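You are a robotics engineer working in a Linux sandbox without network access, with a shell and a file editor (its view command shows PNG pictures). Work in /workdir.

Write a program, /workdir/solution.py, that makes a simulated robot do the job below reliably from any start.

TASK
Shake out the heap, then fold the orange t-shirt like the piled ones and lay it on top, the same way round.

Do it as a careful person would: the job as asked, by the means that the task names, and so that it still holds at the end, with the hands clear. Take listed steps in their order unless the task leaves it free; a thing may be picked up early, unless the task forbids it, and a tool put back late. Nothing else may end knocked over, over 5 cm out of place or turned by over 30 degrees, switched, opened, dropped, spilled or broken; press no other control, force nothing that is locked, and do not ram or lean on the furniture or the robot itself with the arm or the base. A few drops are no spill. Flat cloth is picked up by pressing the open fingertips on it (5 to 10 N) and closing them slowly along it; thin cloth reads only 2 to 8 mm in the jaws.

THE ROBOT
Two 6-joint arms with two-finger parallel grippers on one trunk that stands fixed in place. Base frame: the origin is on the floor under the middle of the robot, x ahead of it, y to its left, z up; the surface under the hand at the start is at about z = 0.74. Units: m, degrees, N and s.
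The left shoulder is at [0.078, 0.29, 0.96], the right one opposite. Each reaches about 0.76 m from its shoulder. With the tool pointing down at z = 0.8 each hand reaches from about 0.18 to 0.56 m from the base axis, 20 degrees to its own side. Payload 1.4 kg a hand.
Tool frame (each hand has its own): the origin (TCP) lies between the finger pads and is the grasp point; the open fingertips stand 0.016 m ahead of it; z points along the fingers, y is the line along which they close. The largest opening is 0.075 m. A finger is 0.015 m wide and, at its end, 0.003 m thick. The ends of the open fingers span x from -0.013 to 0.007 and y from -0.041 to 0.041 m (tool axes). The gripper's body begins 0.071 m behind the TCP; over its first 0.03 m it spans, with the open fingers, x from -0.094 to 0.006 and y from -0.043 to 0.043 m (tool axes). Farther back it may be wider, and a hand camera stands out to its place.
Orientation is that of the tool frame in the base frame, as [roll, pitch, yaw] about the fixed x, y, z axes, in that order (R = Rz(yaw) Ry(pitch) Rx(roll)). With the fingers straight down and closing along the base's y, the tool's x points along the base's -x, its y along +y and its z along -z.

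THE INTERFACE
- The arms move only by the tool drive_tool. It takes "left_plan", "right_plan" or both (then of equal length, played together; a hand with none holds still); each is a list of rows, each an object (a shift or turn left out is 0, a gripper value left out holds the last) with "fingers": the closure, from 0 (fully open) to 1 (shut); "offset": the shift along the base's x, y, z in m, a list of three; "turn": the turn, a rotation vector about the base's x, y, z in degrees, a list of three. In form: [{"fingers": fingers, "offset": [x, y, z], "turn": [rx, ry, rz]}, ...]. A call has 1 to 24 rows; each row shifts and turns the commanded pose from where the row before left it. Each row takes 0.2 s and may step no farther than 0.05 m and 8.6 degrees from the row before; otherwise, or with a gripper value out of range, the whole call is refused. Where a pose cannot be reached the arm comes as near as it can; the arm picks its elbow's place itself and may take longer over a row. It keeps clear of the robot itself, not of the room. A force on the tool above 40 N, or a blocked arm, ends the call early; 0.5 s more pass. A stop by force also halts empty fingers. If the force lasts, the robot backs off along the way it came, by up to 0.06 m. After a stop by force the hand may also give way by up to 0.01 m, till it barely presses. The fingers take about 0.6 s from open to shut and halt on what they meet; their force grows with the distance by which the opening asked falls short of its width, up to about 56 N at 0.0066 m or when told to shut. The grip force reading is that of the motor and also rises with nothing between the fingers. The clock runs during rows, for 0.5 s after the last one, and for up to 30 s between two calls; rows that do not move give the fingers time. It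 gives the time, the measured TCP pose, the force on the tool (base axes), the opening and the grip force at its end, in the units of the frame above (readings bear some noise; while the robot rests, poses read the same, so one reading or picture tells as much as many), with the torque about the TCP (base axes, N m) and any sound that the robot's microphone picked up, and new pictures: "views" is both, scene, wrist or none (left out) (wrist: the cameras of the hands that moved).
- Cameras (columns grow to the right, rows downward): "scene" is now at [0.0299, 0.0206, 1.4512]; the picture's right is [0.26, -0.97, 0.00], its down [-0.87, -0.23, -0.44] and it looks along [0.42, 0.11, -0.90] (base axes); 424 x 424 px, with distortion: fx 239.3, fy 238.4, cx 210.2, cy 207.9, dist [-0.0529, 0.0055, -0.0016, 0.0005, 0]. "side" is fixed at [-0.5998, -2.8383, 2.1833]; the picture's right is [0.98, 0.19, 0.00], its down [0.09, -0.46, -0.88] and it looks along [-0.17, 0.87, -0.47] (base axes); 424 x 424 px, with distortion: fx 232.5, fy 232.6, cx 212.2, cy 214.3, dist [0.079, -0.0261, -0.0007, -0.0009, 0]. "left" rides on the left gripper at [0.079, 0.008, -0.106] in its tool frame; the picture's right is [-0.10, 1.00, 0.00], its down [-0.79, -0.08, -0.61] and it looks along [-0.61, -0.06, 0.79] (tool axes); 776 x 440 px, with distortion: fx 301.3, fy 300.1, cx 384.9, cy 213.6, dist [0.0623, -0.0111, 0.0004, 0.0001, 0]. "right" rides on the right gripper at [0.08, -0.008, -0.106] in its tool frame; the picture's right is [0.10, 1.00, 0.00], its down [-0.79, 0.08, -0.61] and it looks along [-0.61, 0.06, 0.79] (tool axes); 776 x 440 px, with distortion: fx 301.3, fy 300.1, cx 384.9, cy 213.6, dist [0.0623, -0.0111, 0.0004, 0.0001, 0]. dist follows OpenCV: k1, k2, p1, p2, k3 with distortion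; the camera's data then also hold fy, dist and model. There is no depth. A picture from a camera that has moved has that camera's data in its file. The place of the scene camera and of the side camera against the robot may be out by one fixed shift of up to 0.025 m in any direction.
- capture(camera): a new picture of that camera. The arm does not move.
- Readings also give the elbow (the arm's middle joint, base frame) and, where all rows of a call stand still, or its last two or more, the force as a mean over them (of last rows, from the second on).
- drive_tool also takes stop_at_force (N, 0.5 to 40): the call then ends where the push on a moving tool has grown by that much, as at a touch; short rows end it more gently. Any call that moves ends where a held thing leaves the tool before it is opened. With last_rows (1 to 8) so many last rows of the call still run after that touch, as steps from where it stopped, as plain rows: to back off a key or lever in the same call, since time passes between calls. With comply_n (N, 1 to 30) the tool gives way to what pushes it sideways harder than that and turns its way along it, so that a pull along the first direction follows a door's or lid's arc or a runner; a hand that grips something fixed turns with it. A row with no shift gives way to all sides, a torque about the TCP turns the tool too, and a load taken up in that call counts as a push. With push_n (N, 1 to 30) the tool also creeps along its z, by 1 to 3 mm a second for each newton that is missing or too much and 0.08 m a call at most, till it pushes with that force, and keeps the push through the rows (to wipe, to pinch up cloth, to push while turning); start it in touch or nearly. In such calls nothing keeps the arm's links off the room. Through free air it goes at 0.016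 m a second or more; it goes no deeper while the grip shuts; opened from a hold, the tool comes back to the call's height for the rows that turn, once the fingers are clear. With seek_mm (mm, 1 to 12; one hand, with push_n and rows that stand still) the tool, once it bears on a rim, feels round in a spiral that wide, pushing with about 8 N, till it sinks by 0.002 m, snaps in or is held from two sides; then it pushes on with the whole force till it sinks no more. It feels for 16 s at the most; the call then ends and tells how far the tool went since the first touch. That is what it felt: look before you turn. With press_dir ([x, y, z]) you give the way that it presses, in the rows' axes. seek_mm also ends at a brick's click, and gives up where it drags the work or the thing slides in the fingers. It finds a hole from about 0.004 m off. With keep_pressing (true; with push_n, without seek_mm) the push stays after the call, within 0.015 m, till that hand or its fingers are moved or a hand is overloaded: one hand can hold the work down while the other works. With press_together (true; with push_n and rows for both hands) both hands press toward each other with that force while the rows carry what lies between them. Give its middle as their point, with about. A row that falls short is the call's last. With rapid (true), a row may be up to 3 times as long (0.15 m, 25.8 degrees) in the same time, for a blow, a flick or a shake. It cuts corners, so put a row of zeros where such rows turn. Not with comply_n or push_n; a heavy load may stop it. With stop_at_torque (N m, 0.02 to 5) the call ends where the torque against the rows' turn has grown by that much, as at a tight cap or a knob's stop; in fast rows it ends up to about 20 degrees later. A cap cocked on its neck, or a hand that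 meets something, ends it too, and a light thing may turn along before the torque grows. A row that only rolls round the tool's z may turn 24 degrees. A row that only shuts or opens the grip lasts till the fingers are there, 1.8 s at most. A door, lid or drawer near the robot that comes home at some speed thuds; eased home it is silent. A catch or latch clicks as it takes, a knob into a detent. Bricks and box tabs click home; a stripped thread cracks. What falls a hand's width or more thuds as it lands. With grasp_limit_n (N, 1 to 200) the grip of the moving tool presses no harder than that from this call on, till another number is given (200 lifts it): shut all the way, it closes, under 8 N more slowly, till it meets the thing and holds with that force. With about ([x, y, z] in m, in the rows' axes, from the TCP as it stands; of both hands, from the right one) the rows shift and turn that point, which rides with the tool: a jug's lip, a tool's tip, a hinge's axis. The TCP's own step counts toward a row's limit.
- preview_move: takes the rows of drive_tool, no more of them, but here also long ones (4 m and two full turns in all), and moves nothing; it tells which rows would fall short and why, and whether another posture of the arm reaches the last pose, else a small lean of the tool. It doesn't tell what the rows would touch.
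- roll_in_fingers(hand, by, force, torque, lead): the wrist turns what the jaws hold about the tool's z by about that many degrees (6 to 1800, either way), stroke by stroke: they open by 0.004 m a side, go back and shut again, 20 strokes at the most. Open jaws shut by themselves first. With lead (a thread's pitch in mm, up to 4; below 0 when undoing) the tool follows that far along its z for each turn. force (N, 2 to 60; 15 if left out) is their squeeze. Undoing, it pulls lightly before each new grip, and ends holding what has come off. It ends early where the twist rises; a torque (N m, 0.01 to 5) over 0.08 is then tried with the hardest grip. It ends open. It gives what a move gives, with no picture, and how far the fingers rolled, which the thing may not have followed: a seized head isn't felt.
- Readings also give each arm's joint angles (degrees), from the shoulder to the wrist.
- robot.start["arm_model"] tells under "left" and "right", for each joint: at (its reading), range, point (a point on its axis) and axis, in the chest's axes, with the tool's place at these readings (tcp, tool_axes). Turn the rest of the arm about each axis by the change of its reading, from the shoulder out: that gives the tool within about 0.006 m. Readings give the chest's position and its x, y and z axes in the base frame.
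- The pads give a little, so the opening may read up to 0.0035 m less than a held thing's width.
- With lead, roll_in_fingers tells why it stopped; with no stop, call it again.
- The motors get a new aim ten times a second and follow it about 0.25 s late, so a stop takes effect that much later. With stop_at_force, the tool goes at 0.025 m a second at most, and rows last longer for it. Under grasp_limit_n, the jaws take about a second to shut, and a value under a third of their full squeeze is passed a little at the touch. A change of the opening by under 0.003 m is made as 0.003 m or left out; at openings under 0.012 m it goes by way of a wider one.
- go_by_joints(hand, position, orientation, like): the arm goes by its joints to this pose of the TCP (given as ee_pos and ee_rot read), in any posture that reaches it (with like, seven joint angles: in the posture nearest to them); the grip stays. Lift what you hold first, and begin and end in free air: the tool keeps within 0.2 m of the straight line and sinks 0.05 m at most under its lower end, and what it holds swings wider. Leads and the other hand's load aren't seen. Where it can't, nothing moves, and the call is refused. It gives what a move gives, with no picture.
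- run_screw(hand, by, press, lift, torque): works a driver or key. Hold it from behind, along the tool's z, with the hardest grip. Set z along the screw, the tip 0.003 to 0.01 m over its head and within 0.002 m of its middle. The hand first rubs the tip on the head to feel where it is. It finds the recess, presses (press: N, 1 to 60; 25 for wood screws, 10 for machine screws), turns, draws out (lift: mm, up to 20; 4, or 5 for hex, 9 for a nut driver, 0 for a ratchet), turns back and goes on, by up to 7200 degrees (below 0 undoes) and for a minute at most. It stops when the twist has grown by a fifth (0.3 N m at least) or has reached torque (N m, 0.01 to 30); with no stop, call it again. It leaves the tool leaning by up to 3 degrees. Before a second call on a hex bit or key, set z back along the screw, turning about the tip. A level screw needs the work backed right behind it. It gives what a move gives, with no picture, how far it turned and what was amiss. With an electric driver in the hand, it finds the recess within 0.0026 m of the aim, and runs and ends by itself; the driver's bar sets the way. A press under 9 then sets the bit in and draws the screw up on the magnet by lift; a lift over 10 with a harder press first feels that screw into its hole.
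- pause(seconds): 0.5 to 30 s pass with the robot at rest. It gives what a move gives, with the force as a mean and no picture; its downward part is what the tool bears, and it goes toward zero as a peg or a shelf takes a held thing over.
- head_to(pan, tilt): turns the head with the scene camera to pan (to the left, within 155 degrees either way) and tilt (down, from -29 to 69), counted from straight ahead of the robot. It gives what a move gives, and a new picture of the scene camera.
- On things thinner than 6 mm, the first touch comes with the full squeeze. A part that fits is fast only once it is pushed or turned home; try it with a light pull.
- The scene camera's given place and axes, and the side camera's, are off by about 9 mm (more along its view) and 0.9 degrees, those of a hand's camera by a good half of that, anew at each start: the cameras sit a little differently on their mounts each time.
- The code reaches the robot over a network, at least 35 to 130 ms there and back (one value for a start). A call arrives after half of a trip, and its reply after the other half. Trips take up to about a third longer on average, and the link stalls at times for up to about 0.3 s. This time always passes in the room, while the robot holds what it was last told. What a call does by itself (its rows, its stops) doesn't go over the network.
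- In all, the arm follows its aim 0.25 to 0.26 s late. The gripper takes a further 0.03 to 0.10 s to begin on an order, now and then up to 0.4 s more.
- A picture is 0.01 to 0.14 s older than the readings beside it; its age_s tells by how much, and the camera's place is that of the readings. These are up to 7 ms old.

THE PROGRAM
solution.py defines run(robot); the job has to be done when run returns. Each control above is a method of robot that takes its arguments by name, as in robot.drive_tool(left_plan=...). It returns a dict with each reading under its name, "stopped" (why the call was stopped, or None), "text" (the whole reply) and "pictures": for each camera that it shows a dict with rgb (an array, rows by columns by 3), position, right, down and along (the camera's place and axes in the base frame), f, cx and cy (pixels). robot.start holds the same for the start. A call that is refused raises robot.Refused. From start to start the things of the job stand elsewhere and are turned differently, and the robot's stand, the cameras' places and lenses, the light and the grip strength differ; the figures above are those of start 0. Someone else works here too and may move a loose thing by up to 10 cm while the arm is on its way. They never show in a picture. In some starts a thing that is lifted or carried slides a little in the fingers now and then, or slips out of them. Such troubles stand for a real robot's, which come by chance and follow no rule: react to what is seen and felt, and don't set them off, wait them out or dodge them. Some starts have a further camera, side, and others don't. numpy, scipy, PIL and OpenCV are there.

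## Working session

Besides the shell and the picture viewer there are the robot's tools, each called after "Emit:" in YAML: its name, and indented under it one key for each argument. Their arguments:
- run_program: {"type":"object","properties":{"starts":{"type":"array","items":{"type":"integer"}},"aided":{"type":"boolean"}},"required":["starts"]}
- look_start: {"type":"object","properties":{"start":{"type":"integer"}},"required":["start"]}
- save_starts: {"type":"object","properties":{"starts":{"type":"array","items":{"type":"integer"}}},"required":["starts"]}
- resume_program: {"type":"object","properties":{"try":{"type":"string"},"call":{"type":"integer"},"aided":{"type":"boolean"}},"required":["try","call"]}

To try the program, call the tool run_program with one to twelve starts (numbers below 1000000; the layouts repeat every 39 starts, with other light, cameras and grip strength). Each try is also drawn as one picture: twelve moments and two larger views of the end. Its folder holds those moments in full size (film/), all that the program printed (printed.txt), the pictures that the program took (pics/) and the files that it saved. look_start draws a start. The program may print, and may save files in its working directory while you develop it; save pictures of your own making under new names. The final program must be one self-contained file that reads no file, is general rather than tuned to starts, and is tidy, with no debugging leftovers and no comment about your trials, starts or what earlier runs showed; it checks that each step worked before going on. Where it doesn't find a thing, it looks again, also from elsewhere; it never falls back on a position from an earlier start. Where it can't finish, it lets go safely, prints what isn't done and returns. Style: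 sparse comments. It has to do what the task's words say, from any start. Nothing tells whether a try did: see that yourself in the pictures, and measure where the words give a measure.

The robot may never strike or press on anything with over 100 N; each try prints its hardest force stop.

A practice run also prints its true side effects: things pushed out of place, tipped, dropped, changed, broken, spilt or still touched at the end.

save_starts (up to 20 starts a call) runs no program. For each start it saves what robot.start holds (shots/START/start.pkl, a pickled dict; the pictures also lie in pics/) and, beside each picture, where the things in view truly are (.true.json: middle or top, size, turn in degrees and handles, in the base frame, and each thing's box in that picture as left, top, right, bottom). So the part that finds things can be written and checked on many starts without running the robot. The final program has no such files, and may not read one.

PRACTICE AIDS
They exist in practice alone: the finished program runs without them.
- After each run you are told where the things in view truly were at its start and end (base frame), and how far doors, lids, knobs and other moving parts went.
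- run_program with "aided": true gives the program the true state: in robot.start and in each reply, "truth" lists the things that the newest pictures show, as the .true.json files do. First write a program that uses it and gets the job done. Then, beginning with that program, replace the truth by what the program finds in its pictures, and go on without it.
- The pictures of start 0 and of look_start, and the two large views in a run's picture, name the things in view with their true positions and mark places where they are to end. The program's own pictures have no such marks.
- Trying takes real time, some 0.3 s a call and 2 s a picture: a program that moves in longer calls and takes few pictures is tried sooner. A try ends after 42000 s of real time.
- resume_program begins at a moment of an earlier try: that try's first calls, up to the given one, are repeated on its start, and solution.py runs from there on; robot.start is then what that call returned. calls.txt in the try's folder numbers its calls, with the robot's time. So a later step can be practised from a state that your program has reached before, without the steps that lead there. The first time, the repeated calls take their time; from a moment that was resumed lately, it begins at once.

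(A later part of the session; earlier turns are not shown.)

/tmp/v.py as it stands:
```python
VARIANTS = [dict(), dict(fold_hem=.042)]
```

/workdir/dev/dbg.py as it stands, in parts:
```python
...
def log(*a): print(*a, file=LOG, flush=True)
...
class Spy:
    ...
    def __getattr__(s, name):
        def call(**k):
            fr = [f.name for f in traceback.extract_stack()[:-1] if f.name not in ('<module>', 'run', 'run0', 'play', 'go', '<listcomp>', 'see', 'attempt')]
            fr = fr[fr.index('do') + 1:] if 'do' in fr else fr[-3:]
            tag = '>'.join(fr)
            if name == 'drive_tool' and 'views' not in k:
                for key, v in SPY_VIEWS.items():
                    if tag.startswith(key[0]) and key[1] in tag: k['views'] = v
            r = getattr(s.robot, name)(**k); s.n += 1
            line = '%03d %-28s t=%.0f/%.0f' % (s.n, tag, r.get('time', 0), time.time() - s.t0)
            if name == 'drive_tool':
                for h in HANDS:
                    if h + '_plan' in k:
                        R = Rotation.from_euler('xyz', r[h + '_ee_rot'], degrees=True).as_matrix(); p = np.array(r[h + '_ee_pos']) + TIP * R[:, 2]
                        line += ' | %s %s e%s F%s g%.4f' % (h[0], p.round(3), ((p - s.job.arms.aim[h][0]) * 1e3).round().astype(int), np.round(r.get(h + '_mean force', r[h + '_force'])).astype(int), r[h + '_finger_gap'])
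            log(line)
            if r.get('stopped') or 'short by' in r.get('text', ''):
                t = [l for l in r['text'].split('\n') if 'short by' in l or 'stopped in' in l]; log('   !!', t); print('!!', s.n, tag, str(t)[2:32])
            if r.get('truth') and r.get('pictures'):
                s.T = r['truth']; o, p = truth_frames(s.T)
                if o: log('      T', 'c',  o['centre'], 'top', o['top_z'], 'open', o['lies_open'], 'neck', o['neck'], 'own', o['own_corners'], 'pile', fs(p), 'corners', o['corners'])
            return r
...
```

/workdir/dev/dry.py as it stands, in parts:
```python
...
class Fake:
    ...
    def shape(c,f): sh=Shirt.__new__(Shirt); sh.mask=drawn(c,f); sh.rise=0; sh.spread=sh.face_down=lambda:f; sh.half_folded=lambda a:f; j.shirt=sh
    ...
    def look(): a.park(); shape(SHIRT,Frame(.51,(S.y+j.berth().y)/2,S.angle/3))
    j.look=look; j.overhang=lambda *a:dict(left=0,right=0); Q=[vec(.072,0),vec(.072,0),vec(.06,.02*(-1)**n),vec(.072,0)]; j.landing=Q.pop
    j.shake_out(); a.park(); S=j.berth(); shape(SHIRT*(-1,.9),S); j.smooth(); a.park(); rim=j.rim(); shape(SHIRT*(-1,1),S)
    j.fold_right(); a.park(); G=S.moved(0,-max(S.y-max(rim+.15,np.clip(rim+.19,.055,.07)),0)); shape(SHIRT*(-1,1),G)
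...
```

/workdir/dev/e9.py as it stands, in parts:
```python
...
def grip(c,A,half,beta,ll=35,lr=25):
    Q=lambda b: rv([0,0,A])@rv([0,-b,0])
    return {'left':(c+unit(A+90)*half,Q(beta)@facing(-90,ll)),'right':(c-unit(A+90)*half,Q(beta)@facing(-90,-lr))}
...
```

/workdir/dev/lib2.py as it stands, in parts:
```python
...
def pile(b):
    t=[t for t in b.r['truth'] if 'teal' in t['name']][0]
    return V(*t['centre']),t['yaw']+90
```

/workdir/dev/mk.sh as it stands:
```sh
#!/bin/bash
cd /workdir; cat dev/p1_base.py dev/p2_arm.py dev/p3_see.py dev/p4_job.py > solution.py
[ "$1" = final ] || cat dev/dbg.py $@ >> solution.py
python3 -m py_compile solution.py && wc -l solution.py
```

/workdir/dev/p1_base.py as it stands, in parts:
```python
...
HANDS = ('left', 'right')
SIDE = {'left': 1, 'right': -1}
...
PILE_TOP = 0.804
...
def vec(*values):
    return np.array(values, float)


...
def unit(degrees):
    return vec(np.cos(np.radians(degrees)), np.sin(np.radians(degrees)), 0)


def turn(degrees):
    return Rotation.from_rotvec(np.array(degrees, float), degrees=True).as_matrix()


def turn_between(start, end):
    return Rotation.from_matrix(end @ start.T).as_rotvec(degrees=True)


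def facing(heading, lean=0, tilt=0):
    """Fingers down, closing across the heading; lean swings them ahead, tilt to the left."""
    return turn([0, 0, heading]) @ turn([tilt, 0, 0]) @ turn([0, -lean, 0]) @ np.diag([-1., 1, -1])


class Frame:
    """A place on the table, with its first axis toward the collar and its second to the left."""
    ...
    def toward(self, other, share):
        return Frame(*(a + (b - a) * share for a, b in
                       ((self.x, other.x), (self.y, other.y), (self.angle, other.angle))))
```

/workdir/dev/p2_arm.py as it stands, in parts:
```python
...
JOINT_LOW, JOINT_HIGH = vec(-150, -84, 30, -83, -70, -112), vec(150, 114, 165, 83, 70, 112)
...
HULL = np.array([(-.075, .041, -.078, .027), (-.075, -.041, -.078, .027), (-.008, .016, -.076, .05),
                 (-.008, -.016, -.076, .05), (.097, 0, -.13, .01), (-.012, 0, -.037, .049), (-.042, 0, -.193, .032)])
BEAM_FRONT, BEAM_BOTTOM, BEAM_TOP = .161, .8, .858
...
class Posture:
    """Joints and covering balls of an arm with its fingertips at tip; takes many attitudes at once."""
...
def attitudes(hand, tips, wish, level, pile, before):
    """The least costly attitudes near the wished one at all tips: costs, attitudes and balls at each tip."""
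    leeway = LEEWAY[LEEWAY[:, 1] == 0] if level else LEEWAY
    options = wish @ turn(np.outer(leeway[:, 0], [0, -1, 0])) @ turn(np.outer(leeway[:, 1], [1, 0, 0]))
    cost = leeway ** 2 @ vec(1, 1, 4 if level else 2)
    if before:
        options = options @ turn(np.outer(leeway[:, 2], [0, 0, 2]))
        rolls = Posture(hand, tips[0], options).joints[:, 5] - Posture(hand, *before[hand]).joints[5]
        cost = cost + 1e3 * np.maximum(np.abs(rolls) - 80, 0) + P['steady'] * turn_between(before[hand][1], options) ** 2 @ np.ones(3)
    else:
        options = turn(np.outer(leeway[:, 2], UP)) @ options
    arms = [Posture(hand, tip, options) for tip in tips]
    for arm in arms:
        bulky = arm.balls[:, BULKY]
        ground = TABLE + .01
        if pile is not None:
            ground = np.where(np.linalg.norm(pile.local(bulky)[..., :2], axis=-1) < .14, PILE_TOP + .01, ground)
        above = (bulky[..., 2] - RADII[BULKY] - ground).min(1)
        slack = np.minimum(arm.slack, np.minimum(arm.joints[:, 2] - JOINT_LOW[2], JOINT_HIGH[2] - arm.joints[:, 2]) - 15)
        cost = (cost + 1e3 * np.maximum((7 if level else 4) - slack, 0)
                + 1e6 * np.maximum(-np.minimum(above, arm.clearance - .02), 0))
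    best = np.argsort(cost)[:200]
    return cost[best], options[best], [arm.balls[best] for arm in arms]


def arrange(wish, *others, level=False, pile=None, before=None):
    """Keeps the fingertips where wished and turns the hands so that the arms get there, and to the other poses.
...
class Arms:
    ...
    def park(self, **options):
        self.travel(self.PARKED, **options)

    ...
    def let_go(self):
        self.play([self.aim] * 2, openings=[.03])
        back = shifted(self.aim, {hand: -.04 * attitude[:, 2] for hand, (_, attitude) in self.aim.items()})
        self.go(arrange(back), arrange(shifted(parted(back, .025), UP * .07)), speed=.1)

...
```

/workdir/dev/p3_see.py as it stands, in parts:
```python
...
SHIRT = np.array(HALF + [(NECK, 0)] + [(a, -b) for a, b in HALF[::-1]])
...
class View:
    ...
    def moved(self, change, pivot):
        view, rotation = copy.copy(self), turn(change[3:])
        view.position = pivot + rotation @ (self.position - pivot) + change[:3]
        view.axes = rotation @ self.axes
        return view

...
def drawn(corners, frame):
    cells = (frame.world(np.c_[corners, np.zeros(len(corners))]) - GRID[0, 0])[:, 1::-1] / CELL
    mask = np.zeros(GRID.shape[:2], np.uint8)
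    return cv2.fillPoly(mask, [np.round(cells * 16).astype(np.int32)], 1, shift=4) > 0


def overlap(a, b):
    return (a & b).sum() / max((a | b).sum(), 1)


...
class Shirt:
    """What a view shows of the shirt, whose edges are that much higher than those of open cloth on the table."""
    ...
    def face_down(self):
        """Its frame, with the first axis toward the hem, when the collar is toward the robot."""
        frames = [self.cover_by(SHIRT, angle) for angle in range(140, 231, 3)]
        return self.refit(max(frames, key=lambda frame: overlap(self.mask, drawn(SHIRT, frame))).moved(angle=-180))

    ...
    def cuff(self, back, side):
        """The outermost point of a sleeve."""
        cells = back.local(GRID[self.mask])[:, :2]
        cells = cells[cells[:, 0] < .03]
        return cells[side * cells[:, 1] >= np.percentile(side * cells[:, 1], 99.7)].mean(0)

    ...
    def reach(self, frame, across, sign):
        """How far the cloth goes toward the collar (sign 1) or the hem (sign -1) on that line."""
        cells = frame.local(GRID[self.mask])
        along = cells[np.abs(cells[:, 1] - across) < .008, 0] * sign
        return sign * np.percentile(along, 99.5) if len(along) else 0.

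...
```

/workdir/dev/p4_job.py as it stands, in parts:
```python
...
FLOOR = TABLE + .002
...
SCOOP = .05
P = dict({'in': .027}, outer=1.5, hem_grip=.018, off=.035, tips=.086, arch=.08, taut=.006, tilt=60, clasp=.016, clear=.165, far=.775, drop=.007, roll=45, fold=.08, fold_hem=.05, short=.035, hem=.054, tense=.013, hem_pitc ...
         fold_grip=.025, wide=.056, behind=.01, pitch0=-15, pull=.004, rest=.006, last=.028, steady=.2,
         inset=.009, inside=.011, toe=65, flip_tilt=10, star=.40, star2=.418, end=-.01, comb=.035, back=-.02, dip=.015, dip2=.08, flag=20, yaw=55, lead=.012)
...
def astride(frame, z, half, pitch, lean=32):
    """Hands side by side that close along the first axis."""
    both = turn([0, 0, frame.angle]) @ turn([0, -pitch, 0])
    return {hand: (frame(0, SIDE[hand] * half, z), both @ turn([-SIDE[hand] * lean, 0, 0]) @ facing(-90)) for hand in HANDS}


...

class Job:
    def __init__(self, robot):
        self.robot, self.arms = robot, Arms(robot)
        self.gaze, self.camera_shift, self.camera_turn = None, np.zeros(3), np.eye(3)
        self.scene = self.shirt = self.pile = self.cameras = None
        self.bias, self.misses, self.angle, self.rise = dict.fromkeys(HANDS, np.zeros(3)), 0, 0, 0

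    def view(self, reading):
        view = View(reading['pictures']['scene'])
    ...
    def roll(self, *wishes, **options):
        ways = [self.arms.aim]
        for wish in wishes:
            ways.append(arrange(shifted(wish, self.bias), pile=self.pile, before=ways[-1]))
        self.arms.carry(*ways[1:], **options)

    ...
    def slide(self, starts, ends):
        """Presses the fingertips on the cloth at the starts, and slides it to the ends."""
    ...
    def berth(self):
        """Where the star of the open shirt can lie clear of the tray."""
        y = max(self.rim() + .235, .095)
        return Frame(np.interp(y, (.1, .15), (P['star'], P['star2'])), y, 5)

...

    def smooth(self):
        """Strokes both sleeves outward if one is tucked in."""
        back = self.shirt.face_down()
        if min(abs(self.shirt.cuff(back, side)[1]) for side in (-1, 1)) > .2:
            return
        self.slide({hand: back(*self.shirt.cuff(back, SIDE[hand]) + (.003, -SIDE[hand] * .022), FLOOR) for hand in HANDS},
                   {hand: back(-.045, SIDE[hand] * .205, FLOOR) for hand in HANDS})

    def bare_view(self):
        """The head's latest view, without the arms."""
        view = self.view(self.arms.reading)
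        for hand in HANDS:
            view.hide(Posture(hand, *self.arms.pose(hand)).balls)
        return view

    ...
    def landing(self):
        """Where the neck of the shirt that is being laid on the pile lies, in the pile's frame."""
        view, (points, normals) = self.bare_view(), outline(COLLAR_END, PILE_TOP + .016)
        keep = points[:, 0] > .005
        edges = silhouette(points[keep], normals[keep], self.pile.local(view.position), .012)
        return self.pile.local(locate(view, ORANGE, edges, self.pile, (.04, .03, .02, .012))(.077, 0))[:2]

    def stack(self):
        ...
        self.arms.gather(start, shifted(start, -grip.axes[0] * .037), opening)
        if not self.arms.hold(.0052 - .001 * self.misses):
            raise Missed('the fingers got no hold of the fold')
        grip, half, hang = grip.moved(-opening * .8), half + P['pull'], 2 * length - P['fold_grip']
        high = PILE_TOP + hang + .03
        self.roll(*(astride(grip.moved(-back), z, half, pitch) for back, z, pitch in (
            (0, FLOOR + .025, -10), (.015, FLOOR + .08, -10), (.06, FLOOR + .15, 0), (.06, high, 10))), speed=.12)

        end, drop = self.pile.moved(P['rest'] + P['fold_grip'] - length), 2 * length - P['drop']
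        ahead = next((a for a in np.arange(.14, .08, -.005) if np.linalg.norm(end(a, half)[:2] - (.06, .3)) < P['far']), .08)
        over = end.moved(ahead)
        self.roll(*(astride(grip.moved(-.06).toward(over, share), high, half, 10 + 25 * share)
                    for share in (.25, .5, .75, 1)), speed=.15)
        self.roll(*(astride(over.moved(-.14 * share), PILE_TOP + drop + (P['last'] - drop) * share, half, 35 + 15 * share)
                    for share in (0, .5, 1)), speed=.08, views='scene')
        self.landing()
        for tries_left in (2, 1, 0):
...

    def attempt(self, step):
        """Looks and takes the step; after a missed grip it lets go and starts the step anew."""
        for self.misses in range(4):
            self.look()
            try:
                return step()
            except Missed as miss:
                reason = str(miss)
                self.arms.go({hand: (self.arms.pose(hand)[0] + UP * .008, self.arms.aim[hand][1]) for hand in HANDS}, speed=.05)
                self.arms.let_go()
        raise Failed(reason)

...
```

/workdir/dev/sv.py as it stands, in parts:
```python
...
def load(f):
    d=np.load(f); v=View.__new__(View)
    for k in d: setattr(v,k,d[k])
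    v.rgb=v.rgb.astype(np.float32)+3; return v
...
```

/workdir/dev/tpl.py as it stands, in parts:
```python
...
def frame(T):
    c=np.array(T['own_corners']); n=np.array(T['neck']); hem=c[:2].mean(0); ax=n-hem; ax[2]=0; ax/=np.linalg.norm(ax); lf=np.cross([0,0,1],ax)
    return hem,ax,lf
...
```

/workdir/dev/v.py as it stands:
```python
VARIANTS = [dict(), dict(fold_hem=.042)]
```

View /workdir/m.png

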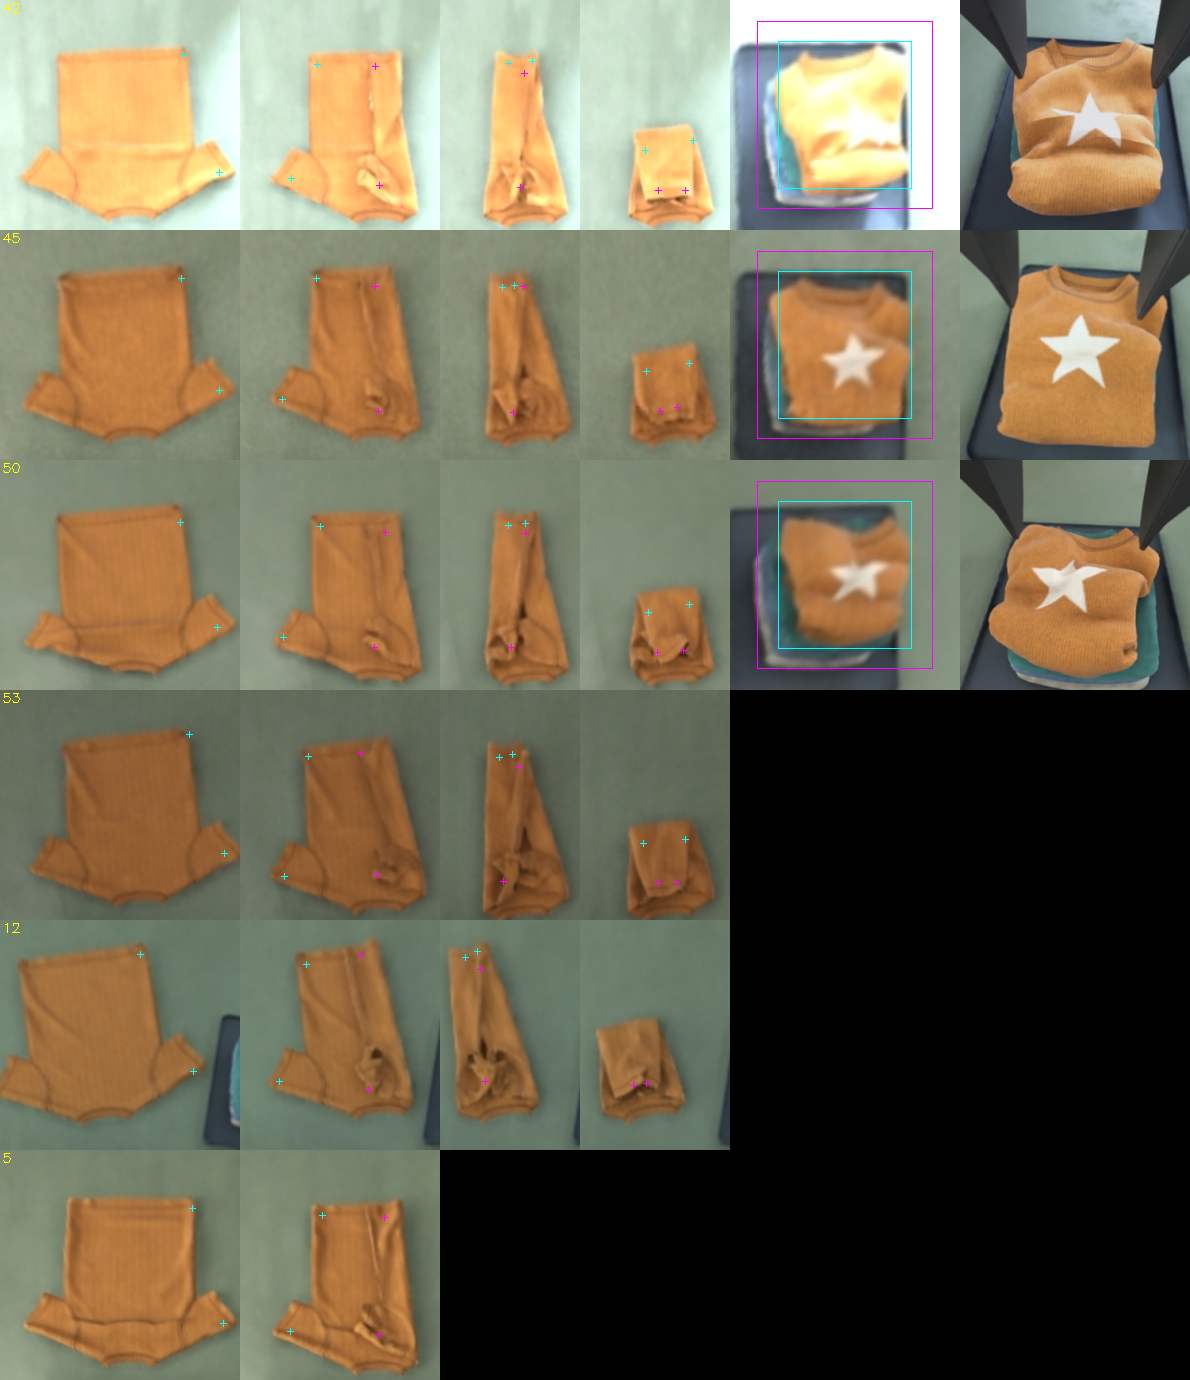

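```bash
cd /workdir; ls runs/050_start5 runs/050_start5/film | tr '\n' ' '; grep -l "robot's body" runs/04[3-9]_*/log.txt runs/05*/log.txt | while read f; do echo $f; grep -B1 "robot's body" $f | cut -c1-200 | head -2; done
```

```text
runs/050_start5: al01.jpg al02.jpg al03.jpg al04.jpg al05.jpg al06.jpg al07.jpg al08.jpg al09.jpg al10.jpg al11.jpg al12.jpg al13.jpg al14.jpg al15.jpg al16.jpg al17.jpg al18.jpg calls.txt film film.png log.txt ov046.jpg pics printed.txt see002.npz see003.npz see006.npz see013.npz see029.npz see037.npz see050.npz solution.py state.pkl  runs/050_start5/film: 00_0s.png 01_13s.png 02_31s.png 03_36s.png 04_55s.png 05_72s.png 06_90s.png 07_107s.png 08_127s.png 09_134s.png 10_156s.png 11_158s.png runs/044_start44/log.txt
067 fold_side>let_go             t=170/1136 | l [0.566 0.087 0.803] e[-15   0 -44] F[ 0  0 -1] g0.0294 | r [0.315 0.069 0.812] e[ 17   3 -51] F[ 2  2 -4] g0.0304
   !! ["right hand out of reach, approached as far as the arm can: row 5 (row 5: the arm would meet the robot's body; short by 0.015 m and 6.0 degrees)"]
runs/050_start5/log.txt
059 fold_left>fold_side>carry>carry t=156/1572 | l [0.566 0.079 0.786] e[ 1 21 28] F[-5  4  1] g0.0027 | r [0.336 0.096 0.807] e[ 8 40 45] F[ 1 -2  0] g0.0027
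   !! ["right hand out of reach, approached as far as the arm can: row 15 (row 15: the arm would meet the robot's body; short by 0.003 m and 5.0 degrees)"]
```

```bash
cd /workdir; cat > /tmp/t.py <<'E'
exec(''.join(open(f'/workdir/dev/{n}.py').read() for n in('p1_base','p2_arm','p3_see','p4_job')))
np.set_printoptions(precision=3,suppress=True,linewidth=200)
import json,glob
laid=turn(-unit(90)*20)@facing(0-55)
for x,y,z in ((.336,.096,.807),(.328,.056,.762)):
  w={'left':(vec(.565,y-.02,z),turn(unit(0)*45)@facing(0,20)),'right':(vec(x,y,z),laid)}
  f=arrange(w); a=Posture('right',*f['right']); print(a.joints.round(),a.clearance,(laid.T@turn_between(laid,f['right'][1])).round()); print(a.balls[4:].T)
E
python3 /tmp/t.py; python3 -c "
from PIL import Image
im=Image.open('/workdir/runs/050_start5/film/11_158s.png'); print(im.size)"
```

```text
[ 60.  29. 123. -10. -26. 103.] 0.0337681481179931 [-27.   0.   0.]
[[ 0.134  0.155  0.176  0.197  0.218  0.256  0.268  0.263  0.275  0.291  0.303  0.213]
 [-0.173 -0.136 -0.1   -0.063 -0.027  0.04   0.06   0.022  0.026  0.026  0.083  0.13 ]
 [ 1.191  1.144  1.097  1.051  1.004  0.97   0.988  0.92   0.908  0.895  0.843  0.878]]
[ 59.  32. 124.  -3. -28. 105.] 0.02895272124563878 [-18.  -5.  -1.]
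[[ 0.143  0.163  0.183  0.202  0.222  0.258  0.272  0.261  0.271  0.287  0.298  0.213]
 [-0.161 -0.128 -0.095 -0.062 -0.029  0.031  0.054  0.004  0.006  0.003  0.051  0.108]
 [ 1.183  1.133  1.083  1.033  0.984  0.936  0.95   0.89   0.877  0.862  0.801  0.836]]
(640, 400)
```

View /workdir/runs/050_start5/film/11_158s.png

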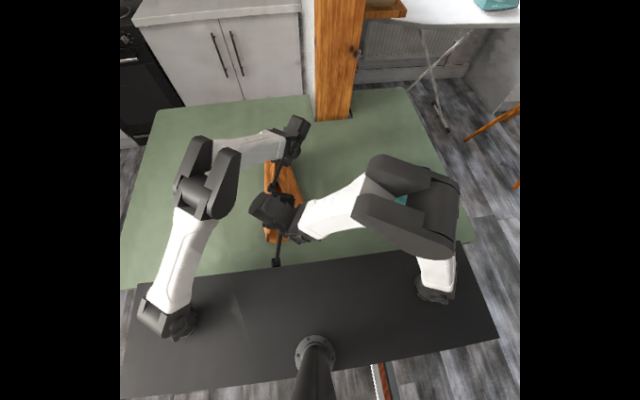

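```bash
cd /workdir; cat > dev/t4.py <<'E'
exec(''.join(open(f'/workdir/dev/{n}.py').read() for n in('p1_base','p2_arm','p3_see','p4_job')).replace("JOINT_HIGH[2] - arm.joints[:, 2]) - 15)","JOINT_HIGH[2] - arm.joints[:, 2]) - P['elbow'])"))
np.set_printoptions(precision=2,suppress=True,linewidth=200)
import json
def show(t,p,f):
    s=t
    for h in HANDS:
        R=p.axes@f[h][1]; y=R[:,1]*np.sign(R[0,1]+R[2,1]); z=R[:,2]
        s+=' | %s pitch %3d yskew %3d lean %3d j%s'%(h[0],np.degrees(np.arctan2(y[2],y[0])),np.degrees(np.arcsin(y[1])),np.degrees(np.arcsin(-z[1]*SIDE[h])),Posture(h,*f[h]).joints.round().astype(int)[2:])
    print(s)
for n in (0,11,5,2,13,12):
  T=json.load(open(f'/workdir/shots/{n}/pics/000_scene.true.json'))['things']; p=[t for t in T if 'teal' in t['name']][0]; p=Frame(*p['centre'][:2],p['yaw']+90)
  for elbow,pitch in ((15,35),(3,35),(3,65)) if n in(0,11) else ((15,35),(15,65)):
    P['elbow']=elbow; g=Frame(.42,.06,5); f=arrange(astride(g,FLOOR+.03,.05,-15),level=True)
    over=p.moved(.05,.008) if n in(0,11) else p.moved(.085)
    for s in (0,.25,.5,.75,1): f=arrange(astride(g.moved(-.06).toward(over,s),.99,.05,10+(pitch-10)*s),pile=p,before=f)
    f=arrange(astride(over,.95,.05,pitch),pile=p,before=f); show('%2d e%2d p%d %.3f'%(n,elbow,pitch,np.linalg.norm(f['left'][0][:2]-(.06,.3))),p,f)
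  f=arrange(astride(p.moved(-.06),.832,.05,50),pile=p,before=f); show('   end          ',p,f)
E
python3 dev/t4.py
```

```text
 0 e15 p35 0.775 | l pitch  63 yskew  17 lean  57 j[ 46 -32  -5  59] | r pitch  35 yskew   0 lean  31 j[81 57 45 49]
 0 e 3 p35 0.775 | l pitch  48 yskew  23 lean  51 j[ 38 -17   1  43] | r pitch  35 yskew   0 lean  31 j[81 57 45 49]
 0 e 3 p65 0.775 | l pitch  70 yskew   7 lean  51 j[ 38 -16   3  70] | r pitch  65 yskew   0 lean  31 j[111   6  63  55]
   end           | l pitch  57 yskew   5 lean  36 j[45 -5 25 54] | r pitch  50 yskew   0 lean  31 j[121  24  57  27]
11 e15 p35 0.778 | l pitch -26 yskew  33 lean  50 j[ 43 -37  12 -20] | r pitch  42 yskew  -4 lean  31 j[56 63 53 46]
11 e 3 p35 0.778 | l pitch  59 yskew   9 lean  64 j[ 39 -20  -1  59] | r pitch  35 yskew   0 lean  27 j[44 73 42 45]
11 e 3 p65 0.778 | l pitch  69 yskew   7 lean  60 j[ 37 -20   5  68] | r pitch  65 yskew   0 lean  32 j[79 29 66 45]
   end           | l pitch  55 yskew   7 lean  51 j[ 40 -14  22  52] | r pitch  50 yskew   0 lean  32 j[91 44 57 20]
 5 e15 p35 0.780 | l pitch  71 yskew  19 lean  45 j[ 44 -30 -11  63] | r pitch  35 yskew   0 lean  31 j[107  34  41  69]
 5 e15 p65 0.780 | l pitch  76 yskew  14 lean  48 j[ 44 -32 -15  70] | r pitch  65 yskew   0 lean  31 j[134 -22  51  76]
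   end           | l pitch  57 yskew   5 lean  36 j[ 85 -29   6  63] | r pitch  42 yskew   5 lean  36 j[146   9  51  42]
 2 e15 p35 0.644 | l pitch  42 yskew   5 lean  36 j[52 24 27 34] | r pitch  35 yskew   0 lean  31 j[69 64 46 45]
 2 e15 p65 0.644 | l pitch  65 yskew   0 lean  32 j[61  5 44 54] | r pitch  65 yskew   0 lean  31 j[102  14  64  50]
   end           | l pitch  49 yskew   0 lean  32 j[58 18 44 27] | r pitch  50 yskew   0 lean  32 j[117  35  57  16]
13 e15 p35 0.603 | l pitch  34 yskew   0 lean  41 j[60 28 29 21] | r pitch  35 yskew   0 lean  32 j[86 71 45 26]
13 e15 p65 0.603 | l pitch  65 yskew   0 lean  37 j[62 12 56 42] | r pitch  57 yskew   4 lean  31 j[99 57 60 13]
   end           | l pitch   4 yskew -18 lean  33 j[51 35 -2 10] | r pitch  50 yskew   0 lean  32 j[114  61  49 -16]
12 e15 p35 0.597 | l pitch  34 yskew   0 lean  32 j[73 25 -6 58] | r pitch  35 yskew   0 lean  32 j[128  18  33  88]
12 e15 p65 0.597 | l pitch  65 yskew   0 lean  31 j[106 -25   9  72] | r pitch  57 yskew   4 lean  31 j[145 -14  33  83]
   end           | l pitch  49 yskew   0 lean  31 j[128 -32  16  55] | r pitch  32 yskew  20 lean  44 j[146  19  45  49]
```

```bash
cd /workdir; cat > dev/fl.py <<'E'
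import sys,glob,re
sys.path.insert(0,'/workdir/dev'); from sv import *
exec(open('/workdir/dev/p4_job.py').read())
for d in sys.argv[1:]:
    L=[l for l in open(d+'/log.txt') if re.match(r'\d\d\d ',l)]; n=[int(l[:3]) for l in L if 'shake_out' in l][-1]
    f=[f for f in sorted(glob.glob(d+'/see*.npz')) if int(f[-7:-4])>n][0]; v=load(f); s=Shirt(v); b=s.face_down()
    j=Job.__new__(Job); j.pile=Frame(*map(float,re.findall(r'see: pile \(([^)]*)\)',open(d+'/log.txt').read())[1].split())); g=j.berth()
    e=[s.reach(b,a,1)-s.reach(b,a*.45,-1) for a in (-.1,.1)]; mid=s.reach(b,0,1)-s.reach(b,0,-1)
    print('%-4s dx %3d dy %3d a %3d len %d %d mid %d area %.4f ov %.3f cuff %d %d'%(d.split('start')[-1],(b.x-g.x)*1e3,(b.y-g.y)*1e3,b.angle,e[0]*1e3,e[1]*1e3,mid*1e3,s.area,overlap(s.mask,drawn(SHIRT*(-1,1),b)),*[abs(s.cuff(b,k)[1])*1e3 for k in (-1,1)]))
E
python3 dev/fl.py runs/050_start* runs/049_start*
```

```text
0    dx  26 dy  -2 a  -1 len 341 328 mid 339 area 0.0923 ov 0.857 cuff 191 191
12   dx  30 dy   0 a   6 len 338 338 mid 334 area 0.0954 ov 0.900 cuff 196 197
13   dx  29 dy   8 a   5 len 340 336 mid 337 area 0.0927 ov 0.868 cuff 174 197
2    dx  23 dy -14 a   2 len 335 338 mid 339 area 0.0932 ov 0.867 cuff 187 199
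42   dx  12 dy  14 a   1 len 340 324 mid 339 area 0.0902 ov 0.856 cuff 193 169
43   dx  15 dy  -9 a   8 len 338 342 mid 337 area 0.0935 ov 0.881 cuff 170 198
45   dx  28 dy  10 a   3 len 346 344 mid 340 area 0.0974 ov 0.921 cuff 200 199
5    dx  22 dy   3 a   0 len 337 316 mid 339 area 0.0883 ov 0.835 cuff 190 153
50   dx  17 dy  11 a   3 len 343 316 mid 338 area 0.0886 ov 0.841 cuff 203 159
53   dx  29 dy   2 a   4 len 343 337 mid 339 area 0.0922 ov 0.853 cuff 185 186
55   dx  23 dy   4 a   2 len 341 336 mid 337 area 0.0934 ov 0.877 cuff 194 186
8    dx  34 dy -15 a   5 len 333 335 mid 335 area 0.0900 ov 0.832 cuff 174 187
13   dx  28 dy   4 a   4 len 342 328 mid 340 area 0.0906 ov 0.847 cuff 178 174
2    dx  29 dy  -7 a   7 len 332 340 mid 339 area 0.0926 ov 0.860 cuff 177 199
39   dx  25 dy  -2 a   4 len 340 329 mid 338 area 0.0909 ov 0.833 cuff 180 192
4    dx  25 dy   2 a   5 len 335 338 mid 338 area 0.0918 ov 0.857 cuff 172 199
40   dx  22 dy   4 a   4 len 339 344 mid 341 area 0.0915 ov 0.864 cuff 170 202
47   dx  37 dy  -7 a   4 len 338 340 mid 339 area 0.0908 ov 0.831 cuff 170 190
49   dx  24 dy  19 a   2 len 343 338 mid 341 area 0.0892 ov 0.839 cuff 182 168
50   dx  10 dy  -3 a   7 len 338 341 mid 336 area 0.0936 ov 0.884 cuff 180 198
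51   dx  15 dy   5 a   2 len 336 331 mid 336 area 0.0914 ov 0.850 cuff 179 196
6    dx  19 dy   4 a   2 len 339 342 mid 336 area 0.0956 ov 0.906 cuff 200 190
7    dx  21 dy   8 a   5 len 339 335 mid 339 area 0.0936 ov 0.869 cuff 189 196
9    dx  36 dy  -7 a   1 len 344 333 mid 340 area 0.0941 ov 0.879 cuff 192 192
```

```bash
cd /workdir/dev; python3 - <<'E'
s=open('p2_arm.py').read()
s=s.replace("(.097, 0, -.13, .01)","(.097, 0, -.13, .018)")
s=s.replace("slack = np.minimum(arm.slack, np.minimum(arm.joints[:, 2] - JOINT_LOW[2], JOINT_HIGH[2] - arm.joints[:, 2]) - 15)\n        cost = (cost + 1e3 * np.maximum((7 if level else 4) - slack, 0)",
"elbow = np.minimum(arm.joints[:, 2] - JOINT_LOW[2], JOINT_HIGH[2] - arm.joints[:, 2])\n        cost = (cost + 1e3 * np.maximum((7 if level else 4) - arm.slack, 0) + (1e3 if not before else 60) * np.maximum((22 if level else 19) - elbow, 0)")
open('p2_arm.py','w').write(s)
s=open('p4_job.py').read()
a=s.index("    def smooth(self):"); b=s.index("    def bare_view(self):")
s=s[:a]+'''    def smooth(self):
        """Strokes both sleeves outward, and so draws the shirt to where both hands can fold it."""
        back = self.shirt.face_down()
        goal = Frame(min(back.x, P['near']), back.y, back.angle)
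        self.slide({hand: back(*self.shirt.cuff(back, SIDE[hand]) + (.003, -SIDE[hand] * .022), FLOOR) for hand in HANDS},
                   {hand: goal(-.045, SIDE[hand] * .205, FLOOR) for hand in HANDS})

'''+s[b:]
a=s.index("        end, drop = self.pile.moved("); b=s.index("    def attempt(self, step):")
s=s[:a]+'''        end, touch, back = self.pile.moved(P['rest'] + P['fold_grip'] - length), vec(P['touch'], 0), None
        for tries_left in (2, 1, 0):
            over = self.pile.moved(*touch)
            over = reachable(over, over(0, half), P['far'])
            ways = [astride(over.toward(end, share), PILE_TOP + z, half, P['pitch'] - 10 * share)
                    for share, z in ((0, high - PILE_TOP), (0, 2 * length - P['drop']), (.5, length - .006), (1, P['last']))]
            self.roll(*back or [astride(grip.moved(-.06).toward(over, share), high, half, 10 + (P['pitch'] - 10) * share)
                                for share in (.25, .5, .75)], ways[0], speed=.13)
            self.roll(*ways[1:], speed=.08, views='scene')
            along, across = self.landing() - (.072, 0)
            if along > -.012 and abs(across) < .014 or not tries_left:
                break
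            touch, back = touch - np.clip((min(along, 0), .8 * across), -.025, .025), ways[-2::-1]
        if along > .005:
            self.roll(astride(end.moved(-min(along, .012)), PILE_TOP + P['last'], half, P['pitch'] - 10), speed=.04, views='scene')
        self.arms.let_go()

'''+s[b:]
s=s.replace('''class Job:''','''def reachable(frame, tip, reach):
    """The frame, drawn toward the left shoulder until the left hand's tip in it is within that reach."""
    way = tip[:2] - (.06, .3)
    return Frame(*frame(0, 0)[:2] - way * max(1 - reach / np.linalg.norm(way), 0), frame.angle)


class Job:''')
s=s.replace("clasp=.016, clear=.165, far=.775, drop=.007, ","clasp=.02, clear=.165, far=.78, drop=.04, near=.42, touch=.065, pitch=62, ").replace("fold_hem=.05,","fold_hem=.053,").replace("tense=.013,","tense=.02,")
open('p4_job.py','w').write(s)
s=open('dbg.py').read()
s=s.replace("log('   !!', t);","log('   !!', t, [(r[h + '_ee_rot'], r[h + '_joint angles']) for h in HANDS]);")
open('dbg.py','w').write(s)
s=open('dry.py').read()
s=s.replace("Q=[vec(.072,0),vec(.072,0),vec(.06,.02*(-1)**n),vec(.072,0)]","Q=[vec(.09,0),vec(.06,.02*(-1)**n)]").replace("S=j.berth(); shape(SHIRT*(-1,.9),S); j.smooth(); a.park();","S=j.berth().moved(.03); shape(SHIRT*(-1,.9),S); j.smooth(); a.park(); S=Frame(.41,S.y,S.angle);")
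open('dry.py','w').write(s)
E
echo "VARIANTS = [dict()]" > v.py; cd ..; grep -n "elbow" dev/p2_arm.py | cut -c1-200; time python3 dev/dry.py 0 1 3 5 8 11 12 13 14 16 2>&1 | cut -c1-420
```

```text
38:        elbow = shoulder + LINKS[0] * (out * np.sin(upper) + UP * np.cos(upper))
39:        fore = pitch(knuckle - elbow)
46:            *(a + (b - a) * t for a, b in ((shoulder, elbow), (elbow, knuckle)) for t in (0, .25, .5, .75)),
52:        self.pivots = [base, shoulder, elbow, knuckle, wrist, wrist]
105:        elbow = np.minimum(arm.joints[:, 2] - JOINT_LOW[2], JOINT_HIGH[2] - arm.joints[:, 2])
106:        cost = (cost + 1e3 * np.maximum((7 if level else 4) - arm.slack, 0) + (1e3 if not before else 60) * np.maximum((22 if level else 19) - elbow, 0)
0 t 157 {}
1 t 157 {}
3 t 172 {}
5 t 172 {}
8 t 159 {}
11 t 171 {}
12 t 177 {}
13 t 174 {}
14 t 156 {}
16 t 174 {}
real	1m17.631s
user	1m8.294s
sys	0m9.451s
```

```bash
cd /workdir; cat > dev/bk.sh <<'E'
#!/bin/bash
cd /workdir/dev; cp p2_arm.py p2_$1.py; cp p3_see.py p3_$1.py; cp p4_job.py p4_$1.py; ./mk.sh dev/v.py
E
chmod +x dev/bk.sh; dev/bk.sh 051
```

```text
1190 solution.py
```

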